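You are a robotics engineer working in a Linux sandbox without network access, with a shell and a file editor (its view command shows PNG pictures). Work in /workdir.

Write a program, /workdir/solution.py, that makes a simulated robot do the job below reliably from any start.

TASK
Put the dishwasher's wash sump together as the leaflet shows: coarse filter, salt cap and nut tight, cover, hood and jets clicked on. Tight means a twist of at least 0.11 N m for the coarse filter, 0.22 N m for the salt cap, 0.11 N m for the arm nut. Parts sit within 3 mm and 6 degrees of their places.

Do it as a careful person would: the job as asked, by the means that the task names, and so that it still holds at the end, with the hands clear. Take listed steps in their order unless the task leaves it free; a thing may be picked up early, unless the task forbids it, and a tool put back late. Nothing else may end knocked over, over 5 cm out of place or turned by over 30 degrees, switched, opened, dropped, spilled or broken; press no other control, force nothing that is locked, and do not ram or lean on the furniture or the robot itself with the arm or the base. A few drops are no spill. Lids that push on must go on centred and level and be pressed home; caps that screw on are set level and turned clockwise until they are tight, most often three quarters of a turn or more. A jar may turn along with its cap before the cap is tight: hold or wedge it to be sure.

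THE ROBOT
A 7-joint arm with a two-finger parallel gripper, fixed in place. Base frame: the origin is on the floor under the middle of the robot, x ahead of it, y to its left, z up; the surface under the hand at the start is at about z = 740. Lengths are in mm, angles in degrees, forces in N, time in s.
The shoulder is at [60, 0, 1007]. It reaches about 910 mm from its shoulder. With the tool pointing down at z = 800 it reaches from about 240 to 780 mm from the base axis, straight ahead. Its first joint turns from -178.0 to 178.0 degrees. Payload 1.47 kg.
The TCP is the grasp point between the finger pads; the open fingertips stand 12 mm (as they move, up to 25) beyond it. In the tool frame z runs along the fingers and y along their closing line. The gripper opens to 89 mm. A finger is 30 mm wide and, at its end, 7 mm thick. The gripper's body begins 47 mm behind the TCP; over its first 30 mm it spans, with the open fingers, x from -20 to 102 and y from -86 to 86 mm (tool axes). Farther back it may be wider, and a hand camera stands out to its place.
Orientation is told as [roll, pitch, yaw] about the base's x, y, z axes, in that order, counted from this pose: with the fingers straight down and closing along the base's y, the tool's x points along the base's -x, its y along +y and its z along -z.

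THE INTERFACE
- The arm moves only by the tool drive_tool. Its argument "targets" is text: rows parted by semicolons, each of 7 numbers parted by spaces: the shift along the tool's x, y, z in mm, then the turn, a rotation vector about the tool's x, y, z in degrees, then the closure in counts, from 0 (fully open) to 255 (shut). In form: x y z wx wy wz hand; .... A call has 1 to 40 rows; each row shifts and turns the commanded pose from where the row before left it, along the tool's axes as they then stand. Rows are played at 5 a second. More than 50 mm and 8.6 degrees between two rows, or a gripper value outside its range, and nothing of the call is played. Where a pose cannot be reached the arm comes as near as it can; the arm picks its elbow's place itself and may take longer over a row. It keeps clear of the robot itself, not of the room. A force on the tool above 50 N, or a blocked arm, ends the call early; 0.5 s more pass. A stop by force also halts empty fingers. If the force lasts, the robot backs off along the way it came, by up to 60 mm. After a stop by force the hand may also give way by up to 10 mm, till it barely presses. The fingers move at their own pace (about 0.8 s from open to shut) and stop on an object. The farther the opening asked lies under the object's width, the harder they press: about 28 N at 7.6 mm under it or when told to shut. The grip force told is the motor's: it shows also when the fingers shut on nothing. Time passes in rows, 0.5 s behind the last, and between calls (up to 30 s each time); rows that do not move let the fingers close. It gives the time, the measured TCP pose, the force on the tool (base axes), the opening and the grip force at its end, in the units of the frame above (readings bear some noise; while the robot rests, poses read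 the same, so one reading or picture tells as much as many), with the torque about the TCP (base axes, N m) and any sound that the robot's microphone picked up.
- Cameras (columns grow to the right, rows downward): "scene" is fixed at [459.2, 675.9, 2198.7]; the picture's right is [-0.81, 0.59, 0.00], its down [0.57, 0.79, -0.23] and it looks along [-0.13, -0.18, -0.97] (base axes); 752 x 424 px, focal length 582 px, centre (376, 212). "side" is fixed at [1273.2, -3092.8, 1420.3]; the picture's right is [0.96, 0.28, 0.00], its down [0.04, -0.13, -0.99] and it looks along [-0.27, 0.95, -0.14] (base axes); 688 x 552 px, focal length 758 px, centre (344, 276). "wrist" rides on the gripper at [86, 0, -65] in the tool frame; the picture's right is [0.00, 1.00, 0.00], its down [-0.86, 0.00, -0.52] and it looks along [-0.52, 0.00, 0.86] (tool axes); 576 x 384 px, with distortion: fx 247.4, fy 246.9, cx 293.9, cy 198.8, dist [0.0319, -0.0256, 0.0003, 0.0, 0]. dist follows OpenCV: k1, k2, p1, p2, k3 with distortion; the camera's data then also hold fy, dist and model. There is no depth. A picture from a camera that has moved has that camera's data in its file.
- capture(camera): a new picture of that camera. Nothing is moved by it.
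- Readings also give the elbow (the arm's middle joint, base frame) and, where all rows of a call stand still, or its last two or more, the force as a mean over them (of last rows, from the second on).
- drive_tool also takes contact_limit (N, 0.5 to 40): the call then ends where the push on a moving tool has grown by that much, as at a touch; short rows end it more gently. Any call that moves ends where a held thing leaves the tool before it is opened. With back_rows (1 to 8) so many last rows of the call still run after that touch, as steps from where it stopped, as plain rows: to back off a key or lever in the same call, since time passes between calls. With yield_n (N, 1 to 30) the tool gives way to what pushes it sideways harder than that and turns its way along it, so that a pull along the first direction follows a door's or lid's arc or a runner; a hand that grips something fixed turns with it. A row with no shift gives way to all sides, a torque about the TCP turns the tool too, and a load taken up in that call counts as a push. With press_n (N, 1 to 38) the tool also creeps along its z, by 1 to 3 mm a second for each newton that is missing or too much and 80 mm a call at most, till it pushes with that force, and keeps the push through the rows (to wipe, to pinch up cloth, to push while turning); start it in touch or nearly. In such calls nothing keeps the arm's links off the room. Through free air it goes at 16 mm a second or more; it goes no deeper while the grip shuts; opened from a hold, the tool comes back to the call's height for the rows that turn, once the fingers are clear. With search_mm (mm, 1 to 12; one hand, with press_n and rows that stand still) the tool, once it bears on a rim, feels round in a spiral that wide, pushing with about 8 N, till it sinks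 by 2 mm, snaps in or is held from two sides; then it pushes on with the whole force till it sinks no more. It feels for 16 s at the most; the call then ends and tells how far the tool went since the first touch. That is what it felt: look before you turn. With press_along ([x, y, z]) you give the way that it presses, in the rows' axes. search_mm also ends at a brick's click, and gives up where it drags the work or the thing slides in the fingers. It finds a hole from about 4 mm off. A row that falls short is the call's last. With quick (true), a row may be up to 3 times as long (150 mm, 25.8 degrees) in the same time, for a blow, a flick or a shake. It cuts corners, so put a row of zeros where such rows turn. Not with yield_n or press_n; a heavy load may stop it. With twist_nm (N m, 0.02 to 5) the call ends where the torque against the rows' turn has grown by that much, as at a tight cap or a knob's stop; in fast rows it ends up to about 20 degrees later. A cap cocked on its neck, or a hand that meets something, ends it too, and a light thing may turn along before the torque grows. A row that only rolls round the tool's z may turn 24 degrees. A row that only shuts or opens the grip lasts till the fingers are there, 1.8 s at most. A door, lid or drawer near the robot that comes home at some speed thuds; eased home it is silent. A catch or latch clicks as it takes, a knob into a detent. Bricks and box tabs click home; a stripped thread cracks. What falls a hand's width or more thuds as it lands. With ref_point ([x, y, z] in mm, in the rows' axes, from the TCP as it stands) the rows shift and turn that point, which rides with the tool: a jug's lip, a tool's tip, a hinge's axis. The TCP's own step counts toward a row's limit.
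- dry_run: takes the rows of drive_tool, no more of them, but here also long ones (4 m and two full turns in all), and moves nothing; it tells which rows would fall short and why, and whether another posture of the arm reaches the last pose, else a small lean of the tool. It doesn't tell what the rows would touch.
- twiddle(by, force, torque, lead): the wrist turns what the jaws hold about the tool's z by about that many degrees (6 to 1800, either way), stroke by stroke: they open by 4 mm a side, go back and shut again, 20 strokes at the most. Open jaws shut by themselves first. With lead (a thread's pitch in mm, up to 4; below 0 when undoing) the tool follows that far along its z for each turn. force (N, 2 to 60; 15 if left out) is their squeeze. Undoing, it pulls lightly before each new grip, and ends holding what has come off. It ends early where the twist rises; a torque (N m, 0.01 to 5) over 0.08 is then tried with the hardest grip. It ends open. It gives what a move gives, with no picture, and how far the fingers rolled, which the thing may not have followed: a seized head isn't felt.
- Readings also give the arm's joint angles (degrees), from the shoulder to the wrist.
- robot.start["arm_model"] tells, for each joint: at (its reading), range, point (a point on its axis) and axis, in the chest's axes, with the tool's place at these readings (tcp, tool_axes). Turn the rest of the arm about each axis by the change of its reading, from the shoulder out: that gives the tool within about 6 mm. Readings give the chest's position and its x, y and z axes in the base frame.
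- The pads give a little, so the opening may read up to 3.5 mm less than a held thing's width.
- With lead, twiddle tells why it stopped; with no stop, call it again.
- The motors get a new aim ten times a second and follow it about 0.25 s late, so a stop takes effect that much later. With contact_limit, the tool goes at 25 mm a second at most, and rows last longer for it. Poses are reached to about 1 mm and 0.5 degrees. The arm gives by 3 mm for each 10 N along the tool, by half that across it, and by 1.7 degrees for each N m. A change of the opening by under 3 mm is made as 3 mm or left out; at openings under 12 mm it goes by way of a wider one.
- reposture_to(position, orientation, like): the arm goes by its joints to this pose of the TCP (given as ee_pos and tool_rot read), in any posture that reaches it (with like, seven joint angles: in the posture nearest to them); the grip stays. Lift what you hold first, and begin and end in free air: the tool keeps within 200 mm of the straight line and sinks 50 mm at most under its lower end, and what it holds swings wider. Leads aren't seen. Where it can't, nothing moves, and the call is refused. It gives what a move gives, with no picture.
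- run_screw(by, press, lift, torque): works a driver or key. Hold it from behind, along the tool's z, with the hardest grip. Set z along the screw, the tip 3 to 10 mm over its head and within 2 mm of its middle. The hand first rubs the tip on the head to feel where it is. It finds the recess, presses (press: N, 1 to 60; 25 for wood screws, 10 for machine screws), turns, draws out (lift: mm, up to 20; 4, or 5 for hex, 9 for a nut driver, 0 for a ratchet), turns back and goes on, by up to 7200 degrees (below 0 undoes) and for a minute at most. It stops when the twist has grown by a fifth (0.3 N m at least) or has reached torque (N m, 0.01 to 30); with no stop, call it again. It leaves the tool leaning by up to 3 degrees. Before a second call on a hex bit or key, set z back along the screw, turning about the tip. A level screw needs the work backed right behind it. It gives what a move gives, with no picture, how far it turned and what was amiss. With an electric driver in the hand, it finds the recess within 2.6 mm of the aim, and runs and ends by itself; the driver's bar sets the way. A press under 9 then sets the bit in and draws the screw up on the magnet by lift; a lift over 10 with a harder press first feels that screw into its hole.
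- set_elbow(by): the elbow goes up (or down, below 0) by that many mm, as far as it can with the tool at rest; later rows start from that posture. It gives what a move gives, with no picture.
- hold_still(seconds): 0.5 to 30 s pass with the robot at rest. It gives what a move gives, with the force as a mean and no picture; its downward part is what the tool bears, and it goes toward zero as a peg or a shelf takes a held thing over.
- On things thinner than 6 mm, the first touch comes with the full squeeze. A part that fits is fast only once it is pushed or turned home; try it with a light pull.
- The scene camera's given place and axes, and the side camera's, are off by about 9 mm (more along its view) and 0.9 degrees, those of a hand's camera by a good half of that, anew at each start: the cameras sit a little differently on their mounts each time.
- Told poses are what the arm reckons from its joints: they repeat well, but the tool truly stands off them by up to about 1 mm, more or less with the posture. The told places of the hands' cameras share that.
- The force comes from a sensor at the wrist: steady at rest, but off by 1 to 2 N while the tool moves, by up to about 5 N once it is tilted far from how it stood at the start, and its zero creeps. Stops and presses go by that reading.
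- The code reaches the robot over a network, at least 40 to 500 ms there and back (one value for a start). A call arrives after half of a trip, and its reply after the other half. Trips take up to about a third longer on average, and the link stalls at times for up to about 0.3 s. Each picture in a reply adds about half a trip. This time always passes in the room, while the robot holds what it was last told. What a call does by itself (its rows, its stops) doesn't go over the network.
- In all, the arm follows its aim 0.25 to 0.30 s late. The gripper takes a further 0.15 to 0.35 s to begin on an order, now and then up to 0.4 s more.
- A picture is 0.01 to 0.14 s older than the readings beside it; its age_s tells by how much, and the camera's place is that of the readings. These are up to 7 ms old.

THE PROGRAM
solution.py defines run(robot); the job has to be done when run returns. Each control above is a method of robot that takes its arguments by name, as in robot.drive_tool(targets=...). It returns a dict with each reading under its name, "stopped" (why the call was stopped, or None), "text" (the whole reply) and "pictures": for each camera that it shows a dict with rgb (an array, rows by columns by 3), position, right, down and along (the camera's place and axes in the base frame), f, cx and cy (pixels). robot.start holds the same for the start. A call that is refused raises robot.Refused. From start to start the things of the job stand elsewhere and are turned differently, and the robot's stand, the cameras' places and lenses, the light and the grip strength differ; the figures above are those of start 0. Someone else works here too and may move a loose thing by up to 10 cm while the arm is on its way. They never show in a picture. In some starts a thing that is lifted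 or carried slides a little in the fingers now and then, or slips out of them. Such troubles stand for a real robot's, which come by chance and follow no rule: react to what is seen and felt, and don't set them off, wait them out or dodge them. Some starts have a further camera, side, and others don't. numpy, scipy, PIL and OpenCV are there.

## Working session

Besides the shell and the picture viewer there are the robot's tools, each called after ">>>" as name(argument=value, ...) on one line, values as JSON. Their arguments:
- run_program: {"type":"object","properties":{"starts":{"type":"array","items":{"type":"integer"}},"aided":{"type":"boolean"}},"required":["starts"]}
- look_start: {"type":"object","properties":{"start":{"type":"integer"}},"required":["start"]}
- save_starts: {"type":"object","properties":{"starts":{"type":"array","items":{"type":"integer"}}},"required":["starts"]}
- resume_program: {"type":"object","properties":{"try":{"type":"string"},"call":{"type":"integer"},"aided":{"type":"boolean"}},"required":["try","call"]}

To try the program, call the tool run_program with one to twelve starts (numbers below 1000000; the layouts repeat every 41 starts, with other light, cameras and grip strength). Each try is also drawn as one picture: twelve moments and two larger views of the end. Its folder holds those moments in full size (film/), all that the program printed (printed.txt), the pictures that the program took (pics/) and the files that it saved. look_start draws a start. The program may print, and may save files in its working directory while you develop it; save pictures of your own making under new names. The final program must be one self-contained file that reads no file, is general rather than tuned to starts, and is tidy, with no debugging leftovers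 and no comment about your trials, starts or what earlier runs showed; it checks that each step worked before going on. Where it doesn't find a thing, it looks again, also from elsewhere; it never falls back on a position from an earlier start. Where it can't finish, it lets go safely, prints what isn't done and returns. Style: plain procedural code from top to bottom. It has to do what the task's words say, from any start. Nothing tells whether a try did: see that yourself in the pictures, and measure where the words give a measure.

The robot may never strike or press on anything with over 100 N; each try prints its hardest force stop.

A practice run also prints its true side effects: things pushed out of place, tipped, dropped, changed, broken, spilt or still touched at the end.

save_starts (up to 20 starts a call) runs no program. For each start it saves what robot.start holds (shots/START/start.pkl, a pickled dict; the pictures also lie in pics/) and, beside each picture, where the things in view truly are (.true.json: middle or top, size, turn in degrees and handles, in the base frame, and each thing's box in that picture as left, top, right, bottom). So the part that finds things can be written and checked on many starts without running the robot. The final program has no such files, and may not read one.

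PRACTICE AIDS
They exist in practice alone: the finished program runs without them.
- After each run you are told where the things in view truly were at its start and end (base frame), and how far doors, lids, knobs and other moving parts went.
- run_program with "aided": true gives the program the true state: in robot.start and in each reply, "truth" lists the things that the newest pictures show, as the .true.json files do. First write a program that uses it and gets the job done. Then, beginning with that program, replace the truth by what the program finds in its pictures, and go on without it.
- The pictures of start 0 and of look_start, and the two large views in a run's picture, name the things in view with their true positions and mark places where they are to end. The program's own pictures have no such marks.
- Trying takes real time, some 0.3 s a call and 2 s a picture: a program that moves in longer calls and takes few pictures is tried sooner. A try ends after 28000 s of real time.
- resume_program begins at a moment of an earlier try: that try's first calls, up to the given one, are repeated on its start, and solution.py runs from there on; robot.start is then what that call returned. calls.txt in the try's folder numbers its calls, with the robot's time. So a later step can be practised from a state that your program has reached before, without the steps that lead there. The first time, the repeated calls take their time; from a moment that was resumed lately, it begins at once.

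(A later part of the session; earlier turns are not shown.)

```bash
cd /workdir; cat src/f_search.py src/g_plan.py
```

```text
# ---------------------------------------------------------------- finding the parts

def add_tints(view, table=None):
    """Give the view its colours against those of the table, which are taken from the view if not given."""
    logs = np.log(cv2.GaussianBlur(view.rgb.astype(np.float32), (0, 0), 0.8) + 8)
    tints = logs @ np.array([[1 / 3, 1, -0.5], [1 / 3, 0, 1], [1 / 3, -1, -0.5]], np.float32)
    if table is None:
        pixels = project(view, on_sump(*np.mgrid[-200:160:8, -370:340:8]).reshape(-1, 3))
        table = np.median(sample(tints, pixels)[sample(view.clear, pixels) > 0.5], axis=0)
    view.table = table
    view.tints = np.dstack([(tints - table) * view.clear[..., None], view.clear])
    return view


def likeness(kind, tints, slack=1.0):
    """How well these colours suit a kind of part, from 0 to 1."""
    colour = np.array(COLOURS[kind])
    spread = slack * (np.array([0.25, 0.12, 0.05]) + 0.2 * np.linalg.norm(colour[1:]) * np.array([0.3, 1, 0.6]))
    return np.exp(-0.5 * (((tints - colour) / spread) ** 2).sum(-1))


def colour_score(thing, views, shifts=np.zeros((1, 3))):
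    """How well the pictures' colour suits the thing (1 at best), for each shift of it."""
    total = sum(sample(view.tints, shifted_pixels(view, outline(thing, view)[2], shifts)).sum(1) for view in views)
    return likeness(thing.kind, total[:, :3] / (total[:, 3:] + 1e-3)) * (total[:, 3] > 3)


def best_match(choices, views, shifts):
    """The likeliest of these poses of a thing, each tried at all the shifts."""
    scores = np.array([edge_score(choice, views, shifts) * colour_score(choice, views, shifts) ** 0.2 for choice in choices])
    index, shift = np.unravel_index(scores.argmax(), scores.shape)
    best = make_thing(choices[index].kind, choices[index].foot + shifts[shift], choices[index].axes)
    best.score = scores.max()
    return best


def grid_of(*lines):
    """All sums of one vector from each line; a line is a direction, how far it goes either way, and its step."""
    shifts = np.zeros((1, 3))
    for way, span, step in lines:
        shifts = (shifts[:, None] + np.arange(-span, span + 0.01, step)[:, None] * way).reshape(-1, 3)
    return shifts


def views_of(point, views, margin=15):
    size = np.array(views[0].rgb.shape[1::-1])
    return [view for view in views if (abs(project(view, point) - size / 2) < size / 2 + margin).all()]


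def hole_contrast(arm, views, along):
    """How much darker than its surroundings the spray arm's blade is at that distance from the hub."""
    middle_points = np.concatenate([circle(r, 16, 8, along)[0] for r in (0.8, 2)])
    points = arm.foot + np.concatenate([middle_points, circle(6.5, 16, 16, along)[0]]) @ arm.axes.T
    values = [sample(view.tints, project(view, points)) for view in views]
    found = [np.median(value[16:, 0]) - value[:16, 0].min() for value in values if value[:, 3].min() > 0.9]
    return np.mean(found) if found else np.nan


def turn_arm(arm, views, angles):
    """Turn the spray arm about its hub to where its blades are seen, with its middle peg opposite a nozzle."""
    choices = [make_thing(arm.kind, arm.foot, turned(angle) @ arm.axes) for angle in angles]
    arm.axes = max(choices, key=lambda choice: edge_score(choice, views)[0]).axes
    refine(arm, views, np.eye(3)[:2], [UP])
    if hole_contrast(arm, views, PEGS[1]) > hole_contrast(arm, views, -PEGS[1]):
        arm.axes = arm.axes @ turned(180)
    return refine(arm, views, np.eye(3)[:2], [UP])


def candidates(kind, heights, places, views, count):
    """The likeliest spots for a part that stands upright within 20 mm of the places, at one of these heights."""
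    shifts, found = level_shifts(20, 2), []
    for place in places:
        near = views_of(place, views)
        for height in heights if near else []:
            thing = make_thing(kind, place + height * UP)
            thing.shown = lambda points: np.hypot(*points.T[:2]) < 60
            colour = colour_score(thing, near, shifts)
            if colour.max() > 0.2:
                likely = shifts[colour > 0.2]
                scores = edge_score(thing, near, likely) * colour[colour > 0.2] ** 0.2
                found.append((scores.max(), make_thing(kind, thing.foot + likely[scores.argmax()])))
    best = [thing for _, thing in sorted(found, key=lambda entry: -entry[0])[:count]]
    for thing in best:
        near = views_of(thing.foot, views, 60)
        if kind == "spray arm":
            turn_arm(thing, near, np.arange(0, 180, 1.5))
        else:
            refine(thing, near, np.eye(3)[:2])
        thing.score *= colour_score(thing, near)[0] ** 0.2
    return sorted(best, key=lambda thing: -thing.score)


def footprint(thing):
    """Upright columns that cover the thing, as rows of x, y, radius and the height of the top."""
    radius, height = size_of(thing.kind)
    if thing.kind == "spray arm":
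        along = np.linspace(-136, 136, 19)
        centres = middle(thing) + along[:, None] * thing.axes[:, 0]
        return np.column_stack([centres[:, :2], 21.7 - 0.07 * abs(along), centres[:, 2] + 15])
    upright, flat = abs(thing.axes[2, 2]), np.hypot(*thing.axes[:2, 2])
    centre = middle(thing)
    return np.array([[*centre[:2], np.hypot(radius, flat * height / 2), centre[2] + upright * height / 2 + flat * radius]])


def overlap(one, other):
    a, b = footprint(one), footprint(other)
    return (np.linalg.norm(a[:, None, :2] - b[:, :2], axis=2) < a[:, None, 2] + b[:, 2] - 5).any()


def find_leaflet(views):
    """The middle of the leaflet's lower edge in the sump's frame, and its turn."""
    along = np.r_[np.linspace(-205, 205, 42), np.repeat([-210, 210], 14)]
    up = np.r_[np.zeros(42), np.tile(np.linspace(5, 135, 14), 2)]
    inward = np.array([[0, 1]] * 42 + [[1, 0]] * 14 + [[-1, 0]] * 14)
    u, v = np.mgrid[130:250:2.5, -70:120:3.0].reshape(2, -1)
    best = (-1.0, None)
    for turn in np.arange(-14.0, 14.1, 1.0):
        sheet = np.array([direction(W.sump[3] + turn + 90), 0.454 * direction(W.sump[3] + turn) + 0.891 * UP])
        contrast = 0
        for view in views:
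            outside, inside = (sample(view.tints, shifted_pixels(
                view, on_sump(190, 0) + (np.column_stack([along, up]) + side * inward) @ sheet,
                on_sump(u - 190, v) - W.sump[:3])) for side in (-2.5, 2.5))
            seen = (outside[..., 3] > 0.99) & (inside[..., 3] > 0.99)
            contrast = contrast + (seen * np.clip((inside - outside) @ [0.3, -1, 2, 0], -0.2, 0.2)).sum(1)
        index = contrast.argmax()
        best = max(best, (contrast[index], (u[index], v[index], turn)))
    return best[1]


def find_parts(views, wanted):
    """Share out the likeliest spots on the table among the wanted kinds of part."""
    u, v = np.mgrid[-200:281:40, -360:341:40].reshape(2, -1)
    off_sump = (abs(u) > 55) | (abs(v) > 90)
    spots = []
    for kind in set(wanted):
        heights = (REST_HEIGHT, 0) if kind in RINGS else (0,)
        spots += candidates(kind, heights, on_sump(u[off_sump], v[off_sump]), views, 4 + 2 * wanted.count(kind))
    found = []
    for spot in sorted(spots, key=lambda thing: -thing.score):
        u, v, _ = in_sump(spot.foot)
        if (spot.score > 0.22 and (abs(u) > 75 or abs(v) > 110)
                and sum(thing.kind == spot.kind for thing in found) < wanted.count(spot.kind)
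                and not any(overlap(spot, thing) for thing in found)):
            found.append(spot)
    return found


def look_down(u, v, distance=300):
    """A view of the table from straight above that point."""
    heading = W.sump[3]
    poses = [(pose_to_see(on_sump(u, v), distance, heading, lean), heading, lean) for lean in (31, 24, 16, 8, 0)]
    travel(*next((pose for pose in poses if in_reach(pose[0], tool_axes(*pose[1:]), 14)), poses[-1]))
    return add_tints(look())


def survey(shift=0):
    """Pictures from above of the whole work area."""
    return [look_down(u + shift, v + shift)
            for u, v in ((-110, -250), (90, -250), (90, 0), (90, 250), (-110, 250), (-110, 0))]


def find_rest():
    """The rails that the rings lie on, as points."""
    rings = {thing.kind: thing.foot for thing in W.loose if thing.kind in RINGS and in_sump(thing.foot)[2] > 5}
    if len(rings) < 2:
        return np.zeros((0, 3))
    order = [kind for kind in RINGS if kind in rings]
    along = unit(rings[order[0]] - rings[order[-1]])
    centre = rings[order[0]] - {"pump seal": 79, "salt seal": -5}[order[0]] * along
    return np.array([centre + a * along + b * np.cross(UP, along) for a in np.arange(-108, 109, 4) for b in (-11, 0, 11)])


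def take_stock():
    """Find the leaflet and the loose parts, as they stand at the start."""
    W.first_views = survey()
    W.leaflet = find_leaflet(W.first_views)
    W.table = np.median([view.table for view in W.first_views], axis=0)
    W.loose = find_parts(W.first_views, list(PROFILES) + 2 * ["spray jet"])
    W.rest = find_rest()
    note("leaflet", W.leaflet, [(t.kind, in_sump(t.foot).round().tolist(), round(t.score, 2)) for t in W.loose if t.score < 0.5], len(W.loose))

# ---------------------------------------------------------------- keeping clear of things

def column(x, y, radius, top):
    """Points on the side and the top of an upright cylinder that stands on the table."""
    count = max(8, int(radius))
    rings = [circle(radius, z, count)[0] for z in np.arange(top, W.sump[2], -10.0)]
    rings += [circle(r, top, count)[0] for r in np.arange(radius - 8, 0, -8.0)]
    return np.concatenate(rings) + [x, y, 0]


def block(u0, u1, v0, v1, top, spacing=10.0):
    """Points on a block that stands on the table, square to the sump."""
    u, v, z = np.meshgrid(*(np.linspace(a, b, int(abs(b - a) / spacing) + 2) for a, b in ((u0, u1), (v0, v1), (0, top))))
    skin = (u == u0) | (u == u1) | (v == v0) | (v == v1) | (z == top)
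    return on_sump(u[skin], v[skin], z[skin])


def points_of(thing):
    """Points on the outside of a part."""
    radius, height = size_of(thing.kind)
    corners = [corner for corner in PROFILES[thing.kind] if corner[0] > 0]
    corners += [(r, (z + z2) / 2) for (r, z), (r2, z2) in zip(corners, corners[1:]) if z2 - z > 12]
    points = [circle(r, z, max(8, int(r)))[0] for r, z in corners] + [circle(radius / 2, height, 6)[0]]
    if thing.kind == "impeller":
        points.append(circle(radius, 11, 16)[0])
    if thing.kind == "spray arm":
        points += [[[x, side * (20.5 - 0.064 * abs(x)), z] for x in np.linspace(-145, 145, 37)
                    for side in (-1, 1) for z in (0, 16)], [[x, 0, 24] for x in PEGS]]
    return thing.foot + np.concatenate(points) @ thing.axes.T


def room_points():
    """The sump, the leaflet, the wall and the neighbouring kit."""
    shapes = [("bowl", 50, 43), ("pump", 27, 33), ("valve", 14, 31), ("salt", 27, 43),
              ("tower", 13.5, 84), ("tower", 7, 105), ("tower", 4.5, 118)]
    points = [column(*on_sump(*BOSSES[name][:2])[:2], radius, W.sump[2] + top) for name, radius, top in shapes]
    points += [block(-75.5, 75.5, -110.5, 110.5, 12, 7), block(33, 57, -132, 132, 8), block(-220, 300, 390, 391, 400, 20),
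               block(-66, 142, -490, -372, 30, 14), block(-54, 94, -478, -384, 80, 14), block(-54, 94, -465, -395, 113, 14), block(-190, -105, -450, -366, 20, 14)]
    u, v, turn = W.leaflet
    along, up, back = np.meshgrid(np.linspace(-212, 212, 36), np.linspace(0, 265, 24), [0, 0.5, 1])
    keep = (back == 0) | (abs(along) == 212)
    depth = 0.51 * up + back * (193 - 0.728 * up)
    points.append(on_sump(u, v) + depth[keep, None] * direction(W.sump[3] + turn)
                  + along[keep, None] * direction(W.sump[3] + turn + 90) + up[keep, None] * UP)
    return np.concatenate(points + [W.rest])


def obstacles(but=None):
    return np.concatenate([room_points()] + [points_of(thing) for thing in W.loose + W.fitted if thing is not but])


def hand_boxes(opening):
    """The hand as boxes in the tool's frame, on the +y side: lowest and highest corners."""
    y, tip = opening / 2, tip_length(opening)
    return np.array([[[-15.5, y, tip - 41], [15.5, y + 7.5, tip]],
                     [[-9, y, tip - 41], [9, y + 14, tip - 9]],
                     [[-17, y, tip - 60], [17, y + 24, tip - 41]],
                     [[-20, 0, -77], [20, y + 42, tip - 55]],
                     [[-20, 0, -110], [102, 52, -47]],
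                     [[-48, 0, -260], [48, 62, -77]],
                     [[-70, 0, -320], [70, 70, -200]]])


def clearance(points, position, axes, openings):
    """The least distance between the hand, at any of these openings, and the points."""
    local = (points - position) @ axes
    local[:, 1] = abs(local[:, 1])
    local = local[(local[:, 0] > -90) & (local[:, 0] < 125) & (local[:, 1] < 110) & (local[:, 2] < 50)]
    boxes = np.concatenate([hand_boxes(opening) for opening in openings])
    outside = np.maximum(boxes[:, None, 0] - local, local - boxes[:, None, 1])
    return (np.linalg.norm(np.maximum(outside, 0), axis=2) + np.minimum(outside.max(2), 0)).min(initial=20.0)


def carried(position=None, axes=None):
    """The held part as it stands with the tool in that pose (or in its present one)."""
    position, axes = measured_pose() if position is None else (position, axes)
    return make_thing(W.held.kind, position + axes @ W.held.foot, axes @ W.held.axes)


def hand_depth(axes, opening):
    """How far the hand reaches under the TCP."""
    tip = tip_length(opening)
    return -(np.array([[-15.5, 0, tip], [15.5, 0, tip], [102, 0, -47], [-20, 0, tip - 55], [-48, 0, -77]]) @ axes[2]).min()


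def part_depth(held, axes):
    """How far a held part reaches under the TCP."""
    return -(points_of(held) @ axes[2]).min()


def depth_under_tcp(axes):
    return max(hand_depth(axes, W.reading["width"]), part_depth(W.held, axes) if W.held else 0)


def room_on_way(poses, points, opening):
    """The least clearance of the hand and of what it holds along these poses, up to 10 mm."""
    points = points[points[:, 2] > min(position[2] - depth_under_tcp(axes) for position, axes in poses[::4]) - 15]
    room = min(clearance(points, *pose, [opening]) for pose in poses)
    if W.held:
        swept = np.concatenate([position + points_of(W.held) @ axes.T for position, axes in poses])
        room = min(room, cKDTree(points).query(swept, distance_upper_bound=20)[0].min())
    return min(room, 10) - 5 * (not all(in_reach(*pose, spare=0) for pose in poses[::2]))


def travel(position, heading, lean, opening=None):
    """Go up, across at the lowest height that clears everything, and down to a pose."""
    start, position, angles, points = W.position, np.array(position, float), heading_and_lean(W.axes), obstacles()
    floor = W.sump[2] + CARRY_HEIGHT + max(depth_under_tcp(W.axes), depth_under_tcp(tool_axes(heading, lean)))
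    room, corners = -np.inf, None
    for level in floor + np.arange(0, 200, 15.0):
        ends = [np.array([*end[:2], max(end[2], level)]) for end in (start, position)]
        found = room_on_way(path_from(ends[0], *angles, ends[1], heading, lean, 12), points, opening or W.reading["width"])
        if found > room + 0.5:
            room, corners = found, ends
        if room > 9:
            break
    if room < 8: note("NARROW WAY", room)
    if corners[0][2] > start[2] + 1:
        go(path_from(start, *angles, corners[0], *angles, 25))
    if opening is not None:
        W.closure = counts(opening)
    poses = path_from(corners[0], *angles, corners[1], heading, lean, 40)
    leg = int(np.ceil(len(poses) / (1 + abs(bearing(start) - bearing(position)) // 35)))
    for first in range(0, len(poses), leg):
        go(poses[first:first + leg])
        raise_elbow()
    if corners[1][2] > position[2] + 1:
        go(path_from(corners[1], heading, lean, position, heading, lean, 25))


def go(poses):
    """Drive through free air, where any stop is a mishap."""
    for _ in range(3):
        stopped = drive(poses)
        if stopped:
            raise Mishap("the arm was stopped: " + stopped)
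        if np.linalg.norm(measured_pose()[0] - W.position) < 6:
            return
        note("SHORT", (measured_pose()[0] - W.position).round(1), W.reading["joint angles"], W.reading["text"][:150])
        goal = W.position, *heading_and_lean(W.axes)
        W.position, W.axes = measured_pose()
        poses = path_from(W.position, *heading_and_lean(W.axes), *goal, 15)
    raise Mishap("the arm fell short of its pose")


def pose_margin(points, position, axes, openings):
    """The room round the hand on its way down to a pose; below zero where it cannot get there."""
    if not all(in_reach(position + rise * UP, axes) for rise in (0, 70)):
        return -99.0
    return min(clearance(points, position + rise * UP, axes, openings) for rise in (0, 30, 60))


def withdraw():
    """Rise over the work and take up a well-bent posture."""
    heading = bearing(W.sump)
    position = SHOULDER + 400 * direction(heading) + 20 * UP
    try:
        travel(position, heading, 0)
    finally:
        if W.position[2] > W.sump[2] + 180:
            reposture(position, tool_axes(heading))
```

```bash
cd /workdir; cat src/g_zhunt.py src/h_handle.py
```

```text
# ---------------------------------------------------------------- finding a part that was moved or dropped

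def evidence(kind, view, before):
    """For each pixel, how likely it shows the part: it has its colour, is new, and belongs to no other part."""
    tints = view.tints[..., :3]
    found = (0.03 + likeness(kind, tints, 1.5)).astype(np.float32)
    if before is not None:
        old, square = before.tints[..., :3].copy(), np.ones((3, 3), np.uint8)
        change = np.maximum(tints - cv2.dilate(old, square), cv2.erode(old, square) - tints).max(2)
        found *= np.where(before.clear > 0, np.clip(change / 0.12, 0.03, 1), 0.5)
    known = np.zeros_like(found)
    for thing in W.loose + W.fitted:
        if thing.kind not in SEALS:
            cv2.fillConvexPoly(known, cv2.convexHull(np.round(project(view, points_of(thing))).astype(np.int32)), 1)
    found *= view.clear * (1 - 0.8 * cv2.dilate(known, np.ones((5, 5), np.uint8)))
    return cv2.GaussianBlur(np.dstack([found, view.clear]), (0, 0), (0.6 if kind in SEALS else 0.35) * size_of(kind)[0])


def likely_places(kind, views, earlier, count):
    """Where the part's middle may be, by all the views together."""
    radius, height = size_of(kind)
    span = np.hypot(radius, height / 2)
    places = on_sump(*np.mgrid[-212:290:4, -420:346:4, min(radius, height / 2):125:6].reshape(3, -1))
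    gap = cKDTree(obstacles()).query(places, distance_upper_bound=span + 3)[0]
    places = places[((places[:, 2] < W.sump[2] + span) | (gap < span + 3)) & (gap > min(radius, height / 2) - 4)]
    padded = np.concatenate([places, places[:-len(places) % 1000]]).reshape(-1, 1000, 3)
    total = sum(sample(evidence(kind, view, before), project(view, padded)) * inside(view, padded)[..., None]
                for view, before in zip(views, earlier)).reshape(-1, 2)[:len(places)]
    scores, found = total[:, 0] / (total[:, 1] + 0.4), []
    for _ in range(count):
        found.append(places[scores.argmax()])
        note("  likely", in_sump(found[-1]).round(), round(scores.max(), 3))
        scores[np.linalg.norm(places[:, :2] - found[-1][:2], axis=1) < span + 10] = 0
    return found


def inside(view, points):
    size = np.array(view.rgb.shape[1::-1])
    return (abs(project(view, points) - size / 2) < size / 2).all(-1)


def look_round(place, count=3):
    """Close views of a place from different sides."""
    points, poses = obstacles(), []
    points = points[np.linalg.norm(points[:, :2] - place[:2], axis=1) < 400]
    tree = cKDTree(points)
    for heading in bearing(place) + np.arange(-150, 151, 30.0):
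        for lean in (-10, 5, 20, 35):
            for distance in (185, 215, 250):
                position, axes = pose_to_see(place, distance, heading, lean), tool_axes(heading, lean)
                if (position[2] - hand_depth(axes, 40) > W.sump[2] + CARRY_HEIGHT
                        and pose_margin(points, position, axes, [FULL_OPENING]) > 12):
                    sight = axes @ [0.518, 0, -0.856]
                    hidden = tree.query(place + np.arange(24, 130, 4.0)[:, None] * sight)[0].min() < 7
                    poses.append((sight, 0.002 * distance + hidden, (position, heading, lean)))
                    break
    chosen = []
    for _ in range(min(count, len(poses))):
        chosen.append(max(poses, key=lambda pose: min([np.linalg.norm(pose[0] - other[0]) for other in chosen],
                                                      default=-pose[0][2]) - pose[1]))
    views = []
    for _, _, pose in sorted(chosen, key=lambda entry: entry[2][1]):
        travel(*pose, FULL_OPENING)
        views.append(add_tints(look(), W.table))
    return views


def softened(view, width):
    return SimpleNamespace(**{**vars(view), "edges": cv2.GaussianBlur(view.edges, (0, 0), width)})


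def all_attitudes(kind):
    """Turns that point a round part's axis in all directions, about 12 degrees apart."""
    return [turned(swing) @ turned(tilt, [0, 1, 0]) for tilt in np.arange(0, 91 if kind in REVERSIBLE else 181, 11.25)
            for swing in np.linspace(0, 360, 1 + int(30 * np.sin(np.radians(tilt))), endpoint=False)]


def settle(thing, views):
    """Fit all of a thing's pose, and make it exact where it evidently stands on the table."""
    refine(thing, views, np.eye(3), np.eye(3) if thing.kind == "spray arm" else thing.axes.T[:2], (5, 4, 3, 2, 1.5))
    if thing.kind in REVERSIBLE and tilt_of(thing) > 90:
        thing = flipped(thing)
    low = points_of(thing)[:, 2].min() - W.sump[2]
    if low < 3.5:
        if abs(thing.axes[2, 2]) > np.cos(np.radians(7 if thing.kind in SEALS else 12)):
            level = np.sign(thing.axes[2, 2]) * UP
            thing = swung(thing, Rotation.align_vectors([level], [thing.axes[:, 2]])[0].as_matrix())
        thing.foot = thing.foot + (W.sump[2] - points_of(thing)[:, 2].min()) * UP
    refine(thing, views, np.eye(3)[:2], [UP] if thing.kind == "spray arm" or 1 < tilt_of(thing) < 179 else [])
    thing.score *= colour_score(thing, views)[0] ** 0.1
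    return thing


def match_any_way(kind, place, views):
    """The pose of a round part near a place, whichever way it lies."""
    soft, shifts = [softened(view, 2.2) for view in views], grid_of(*((way, 10, 2.5) for way in np.eye(3)))
    upright, rough = make_thing(kind, place - size_of(kind)[1] / 2 * UP), []
    for attitude in all_attitudes(kind):
        thing = swung(upright, attitude)
        above = points_of(thing)[:, 2].min() + shifts[:, 2] > W.sump[2] - 3.5
        if above.any():
            rough.append(best_match([thing], soft, shifts[above]))
    rough = sorted(rough, key=lambda thing: -thing.score)[:12]
    fits = [settle(thing, views) for thing in rough]
    best = max(fits, key=lambda thing: thing.score, default=None)
    if best and kind not in REVERSIBLE:
        other = settle(flipped(best), views)
        note("  flip %.2f %.2f" % (best.score, other.score))
        best = max(best, other, key=lambda thing: thing.score)
    return best


def inspect(kind, place):
    """Look at a place from close by; returns the part as it lies there, or None."""
    views = look_round(place)
    thing = match_any_way(kind, place, views) if views else None
    if thing: note("inspect", kind, in_sump(middle(thing)).round(), "tilt %.0f score %.2f" % (tilt_of(thing), thing.score), miss(thing))
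    known = [other for other in W.loose + W.fitted if other.kind not in SEALS]
    if thing and thing.score > 0.3 and all(np.linalg.norm(middle(thing) - middle(other)) > 9 for other in known):
        return thing
    return None


def hunt_arm(views):
    """The spray arm, on the table or across other things."""
    places = on_sump(*np.mgrid[-200:241:40, -340:341:40].reshape(2, -1))
    for arm in candidates("spray arm", (0, 15, 30, 45, 60), places, views, 10)[:2]:
        close = views_of(arm.foot, views, 60) + look_round(middle(arm))
        pitches = [swung(arm, turned(pitch, arm.axes[:, 1])) for pitch in np.arange(-30, 31, 2.0)]
        arm = best_match(pitches, [softened(view, 1.5) for view in close], grid_of(*((way, 8, 2) for way in np.eye(3))))
        arm = turn_arm(settle(arm, close), close, [0])
        note("inspect arm", in_sump(middle(arm)).round(), "tilt %.0f score %.2f" % (tilt_of(arm), arm.score), miss(arm))
        if arm.score > 0.28:
            return arm
    return None


def hunt(kind, views, earlier):
    """Look closely at the places where a part seems to be; returns it, or None."""
    if kind == "spray arm":
        return hunt_arm(views)
    found = []
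    for place in likely_places(kind, views, earlier, 3):
        found += filter(None, [inspect(kind, place)])
        if found and found[-1].score > 0.45:
            break
    return max(found, key=lambda thing: thing.score, default=None)


def still_there(thing, views):
    near = views_of(middle(thing), views)
    return not near or best_match([thing], near, level_shifts(2, 1)).score > (0.15 if thing.kind == "impeller" else 0.25)


def look_again(needed):
    """Check that the loose parts lie where they did, and find those that do not; the needed kind must turn up."""
    for shift in (0, -35, 30):
        views = survey(shift)
        W.loose = [thing for thing in W.loose if still_there(thing, views)]
        missing = list(PROFILES) + 2 * ["spray jet"]
        for thing in W.loose + W.fitted:
            missing.remove(thing.kind)
        note("missing", missing)
        for kind in missing:
            W.loose += filter(None, [hunt(kind, views, W.first_views if shift == 0 else [None] * len(views))])
        if any(thing.kind == needed for thing in W.loose):
            return
    raise Mishap("the %s was not found" % needed)

# ---------------------------------------------------------------- choosing a grasp

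def is_upright(thing):
    return tilt_of(thing) < (45 if thing.kind in SEALS else 7)


def grasp_position(thing, axes):
    """Where the TCP has to be to grip an upright part with the tool at these axes."""
    width, tips, _ = GRIPS[thing.kind]
    point, slant = thing.foot, axes[2, 0]
    inset = min(8.0, 40 * abs(slant))
    if thing.kind in SEALS:
        normal, inset = thing.axes[:, 2], 6.0
        point = point + (size_of(thing.kind)[0] - 2) * unit(axes[:, 1] - (axes[:, 1] @ normal) * normal) + axes[:, 1]
    height = max(point[2] + tips, W.sump[2] + 0.5) + (15 - inset) * abs(slant)
    return np.array([*point[:2], height]) + np.sign(slant) * inset * axes[:, 0] - tip_length(width) * axes[:, 2]


def jaw_gap(thing):
    """The opening with which the fingers go round a part."""
    if thing.kind in SEALS:
        return GRIPS[thing.kind][0] + 8.5
    return GRIPS[thing.kind][0] + (11 if is_upright(thing) else 15)


def in_tool(thing, position, axes):
    return make_thing(thing.kind, (thing.foot - position) @ axes, axes.T @ thing.axes)


def upright_lean(held):
    """The lean at which a held part is upright."""
    middle_lean = np.mean(LEAN_RANGE)
    return middle_lean + wrap(np.degrees(np.arctan2(held.axes[0, 2], -held.axes[2, 2])) - middle_lean)


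def standing_leans(held):
    """Leans at which to put a held part down, the best first: the part nearly upright, and little to fall."""
    ideal, choices = upright_lean(held), []
    for lean in {np.clip(ideal + step, *LEAN_RANGE) for step in np.arange(-126, 127, 7.0)}:
        axes = tool_axes(0, lean)
        fall = max(0.0, hand_depth(axes, GRIPS[held.kind][0]) - part_depth(held, axes))
        choices.append((abs(ideal - lean) / 4 + fall, lean))
    return sorted(choices)


def upright_grasps(thing, leans):
    """Ways to grip a part that stands upright, as (cost, thing, heading, lean, position)."""
    headings = bearing(thing.foot) + np.arange(-150, 151, 10.0)
    if thing.kind == "spray arm":
        headings = azimuth(thing.axes[:, 0]) + np.array([0, 180])
    now = wrap(heading_and_lean(W.axes)[0] - bearing(W.position))
    return [(abs(wrap(heading - bearing(thing.foot)) - now) / 120 + 6 * (lean != 0) + abs(lean) / 20,
             thing, heading, lean, grasp_position(thing, tool_axes(heading, lean)))
            for lean in ((SEAL_LEAN,) if thing.kind in SEALS else leans) for heading in headings]


def tipped_grasps(thing):
    """Ways to grip a part that has tipped over, such that a change of the lean stands it up or helps to."""
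    width, _, height = GRIPS[thing.kind]
    headings = azimuth(thing.axes[:, 0 if thing.kind == "spray arm" else 2]) + np.array([0, 180])
    turns = (0, -12, 12) if 25 < tilt_of(thing) < 155 or thing.kind == "spray arm" else np.arange(-75, 91, 15)
    own, grasps = points_of(thing), []
    for lean in np.linspace(*LEAN_RANGE, 15):
        for heading in headings:
            axes = tool_axes(heading, lean)
            for side, depth in np.stack(np.meshgrid((-11, -6, 0, 6, 11), (3, 6, 10)), -1).reshape(-1, 2):
                offset = np.array([side, 0, tip_length(width) - depth])
                point = thing.foot + height * thing.axes[:, 2]
                position = point - axes @ offset
                if (position[2] - hand_depth(axes, width) > W.sump[2] + 1
                        and clearance(own, position, axes, [width + 5, width + 15]) > 0):
                    cost = standing_leans(in_tool(thing, position, axes))[0][0] + abs(side) / 6 + (10 - depth) / 3
                    grasps += [(cost + abs(turn) * (0.3 if len(turns) == 3 else 0.02 * np.sin(np.radians(tilt_of(thing))) * 10),
                                thing, heading + turn, lean, point - tool_axes(heading + turn, lean) @ offset)
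                               for turn in turns]
    return grasps


def plan_grasp(thing, extra=(), leans=(0, 10, -10, 20, -20, 30, 38, 45)):
    """The best way to grip a part, as (thing, heading, lean, position), or None where there is no room."""
    points = np.concatenate([obstacles(but=thing), *extra])
    points = points[np.linalg.norm(points[:, :2] - thing.foot[:2], axis=1) < 400]
    if is_upright(thing):
        grasps = upright_grasps(thing, leans)
    else:
        grasps = tipped_grasps(thing) + (tipped_grasps(flipped(thing)) if thing.kind in REVERSIBLE else [])
    best = (-np.inf, None)
    for cost, *grasp in sorted(grasps, key=lambda entry: entry[0]):
        if 13 - cost < best[0]:
            break
        _, heading, lean, position = grasp
        room = pose_margin(points, position, tool_axes(heading, lean), (GRIPS[thing.kind][0], jaw_gap(thing)))
        failures = sum(np.linalg.norm(position - place) < 15 and abs(wrap(heading - way)) < 35 for place, way in W.blocked)
        value = min(room, 9) + 2 * min(room, 2) - cost - 8 * failures
        if room > (-2.6 if thing.kind in RINGS else 0.5) and value > best[0]:
            best = (value, grasp)
    return best[1]


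# ---------------------------------------------------------------- picking up and setting down

def sight(thing):
    """Look at an upright part from where the hand is, and set its place right; False if it is not there."""
    view = add_tints(look(), W.table)
    shifts = level_shifts(9, 0.75)
    thing.foot = thing.foot + shifts[edge_score(thing, [view], shifts).argmax()]
    if thing.kind == "spray arm":
        turn_arm(thing, [view], np.arange(-9, 9.1, 1.0))
    else:
        refine(thing, [view], np.eye(3)[:2])
    note("sight", thing.kind, round(thing.score, 2), miss(thing))
    return thing.score > 0.26


def lower(height, limit=3.0, step=1.5):
    """Go gently till the TCP is at that height or something is touched; True at a touch."""
    position, axes = W.position, W.axes
    stopped = move([*position[:2], height], step=step, contact_limit=limit)
    if stopped:
        W.position, W.axes = np.array([*position[:2], W.position[2]]), axes
    return bool(stopped)


def pick_up(loose):
    """Grip a loose part where it lies, and lift it off."""
    plan = plan_grasp(loose)
    if plan is None:
        raise Mishap("there is no room to grip the " + loose.kind)
    thing, heading, lean, position = plan
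    kind, axes, top = thing.kind, tool_axes(heading, lean), points_of(thing)[:, 2].max()
    note("pick", kind, in_sump(thing.foot).round(), "tilt %.0f" % tilt_of(thing), "heading", round(wrap(heading - W.sump[3])), "lean", round(lean))
    hover = max(position[2] + 25, max(W.sump[2] + CARRY_HEIGHT + 3, top + 10) + hand_depth(axes, GRIPS[kind][0]))
    travel([*position[:2], hover], heading, lean, jaw_gap(thing))
    if is_upright(thing):
        if not sight(thing):
            W.loose = [other for other in W.loose if other is not loose]
            raise Mishap("the %s is not where it was" % kind)
        if kind == "spray arm":
            heading += wrap(2 * (azimuth(thing.axes[:, 0]) - heading)) / 2
        position = grasp_position(thing, tool_axes(heading, lean))
    move([*position[:2], hover], heading, lean)
    correct_pose(0.9)
    W.loose = [other for other in W.loose if other is not loose]
    if not lower(top + hand_depth(axes, GRIPS[kind][0]) + 4, 4, 5):
        lower(position[2], 4, 2.5)
    if W.position[2] > position[2] + (4.2 if kind in RINGS else 3.2):
        W.blocked.append((position, heading))
        raise Mishap("the fingers met something at the " + kind)
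    W.grip_width = set_opening(0)
    if abs(W.grip_width - GRIPS[kind][0]) > (2.5 if is_upright(thing) else 4):
        note("width", W.grip_width)
        W.blocked.append((position, heading))
        set_opening(max(jaw_gap(thing), W.grip_width + 6))
        raise Mishap("the fingers missed the " + kind)
    W.held = in_tool(thing, measured_pose()[0], W.axes)
    square_up()
    if lower(W.position[2] + 8, 12, 4):
        let_go(20)
        raise Mishap("the %s does not come free" % kind)


def square_up():
    """The pads centre a part between them and turn it square to them."""
    held = W.held
    if held.kind != "spray arm":
        held = swung(held, Rotation.align_vectors([held.axes[:, 2] * [1, 0, 1]], [held.axes[:, 2]])[0].as_matrix())
    held.foot[1] = 2 - size_of(held.kind)[0] if held.kind in SEALS else 0
    W.held = held


def check_grip():
    """Look at the held part, and note where it has slid to in the fingers; returns the view."""
    view = add_tints(look(), W.table)
    expected = carried(view.tcp, view.tool)
    x, y, z = view.tool.T
    if expected.kind in SEALS:
        pitches = [swung(expected, turned(pitch, y)) for pitch in (0, -8, 8)]
        seen = best_match(pitches, [view], grid_of((x, 10, 0.75), (z, 10, 0.75)))
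        moved = refine(seen, [view], [x, z], np.eye(3)[:2]).score > 0.4
    else:
        shifts = grid_of((x, 7, 0.5), (z, 7, 0.5))
        scores = edge_score(expected, [view], shifts) - 0.035 * np.linalg.norm(shifts, axis=1)
        seen = make_thing(expected.kind, expected.foot + shifts[scores.argmax()], expected.axes)
        seen.score = edge_score(seen, [view])[0]
        moved = seen.score > edge_score(expected, [view])[0] + 0.15
    note("in hand", "%.2f -> %.2f" % (edge_score(expected, [view])[0], seen.score), moved, ((seen.foot - expected.foot) @ view.tool).round(1), "tilt %.0f" % tilt_of(seen), W.reading["width"], miss(expected), miss(seen))
    if moved:
        W.held = in_tool(seen, view.tcp, view.tool)
    return view


def let_go(rise, gap=None):
    """Open the fingers a little and draw them up off the part."""
    thing, W.held = carried(), None
    set_opening(gap or W.grip_width + 8)
    go(path_from(W.position, *heading_and_lean(W.axes), W.position + rise * UP, *heading_and_lean(W.axes), 12))
    return thing


def tcp_for(foot, axes):
    """Where the TCP has to be for the held part's foot to be there."""
    return foot - axes @ W.held.foot


def free_spot(lean, extra):
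    """A pose that puts the held part on the table where the hand can take it from above, or None."""
    kind, heading = W.held.kind, heading_and_lean(W.axes)[0]
    points = np.concatenate([obstacles(), *extra])
    tree = cKDTree(points[:, :2])
    spots = on_sump(*np.mgrid[-160:200:15, -330:300:15].reshape(2, -1))
    room = tree.query(spots[:, :2])[0] - size_of(kind)[0]
    value = np.minimum(room, 50) - np.linalg.norm(spots - W.position, axis=1) / 25
    if abs(lean - upright_lean(W.held)) > 5:
        u, v, _ = in_sump(spots).T
        value += np.minimum(np.minimum(u + 213, 346 - v), 130) / 4
    value[(reach(spots.T) < 280) | (reach(spots.T) > 660) | (room < 12)] = -np.inf
    for spot in spots[np.argsort(-value)[:min(60, np.isfinite(value).sum())]]:
        for new_heading in sorted(bearing(spot) + np.arange(-150, 151, 15.0), key=lambda h: abs(wrap(h - heading))):
            axes = tool_axes(new_heading, lean)
            position = spot - (axes @ middle(W.held)) * [1, 1, 0] + depth_under_tcp(axes) * UP
            outside = points_of(carried(position, axes))
            if (pose_margin(points, position, axes, [W.grip_width + 11]) > 8 and tree.query(outside[:, :2])[0].min() > 10
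                    and in_sump(outside)[:, 0].min() > -205):
                standing = make_thing(kind, spot, turned(new_heading))
                if plan_grasp(standing, extra, leans=(0,)):
                    return position, new_heading
                break
    return None


def set_aside(extra=()):
    """Put the held part on a free spot of the table, as nearly upright as the grip allows; returns it as it lies."""
    kind = W.held.kind
    for _, lean in standing_leans(W.held)[:8]:
        spot = free_spot(lean, extra)
        if spot:
            break
    else:
        raise Mishap("there is no free spot for the " + kind)
    position, heading = spot
    sure = W.was_upright and abs(lean - upright_lean(W.held)) < 5 and kind not in SEALS
    note("set aside", kind, in_sump(position).round(), "heading", round(wrap(heading - W.sump[3])), "lean %.0f of %.0f" % (lean, upright_lean(W.held)))
    travel(position + CARRY_HEIGHT * UP, heading, lean)
    if not lower(position[2] + 12, 3, 5):
        lower(position[2] - 6)
    thing = let_go(size_of(kind)[1] + 10, W.grip_width + 11)
    if sure or kind == "spray arm":
        thing = make_thing(kind, [*thing.foot[:2], W.sump[2]], turned(azimuth(thing.axes[:, 0])))
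    else:
        thing = inspect(kind, np.array([*middle(thing)[:2], W.sump[2] + size_of(kind)[1] / 2]))
    if thing is None:
        raise Mishap("the %s did not stay where it was put" % kind)
    W.loose.append(thing)
    return thing


def take(thing):
    """Pick a part up, by way of the table till it is upright in a straight grip."""
    for _ in range(6):
        W.was_upright = tilt_of(thing) < 10
        pick_up(thing)
        if W.was_upright and (thing.kind in SEALS or abs(upright_lean(W.held)) < 2):
            return
        thing = set_aside()
    raise Mishap("the %s does not stand up" % thing.kind)


def fetch(kind):
    """Take a part of this kind into the hand; one that lies tipped over goes first, before it gets in the way."""
    if not any(thing.kind == kind for thing in W.loose):
        look_again(kind)
    take(max((thing for thing in W.loose if thing.kind == kind), key=tilt_of))
```

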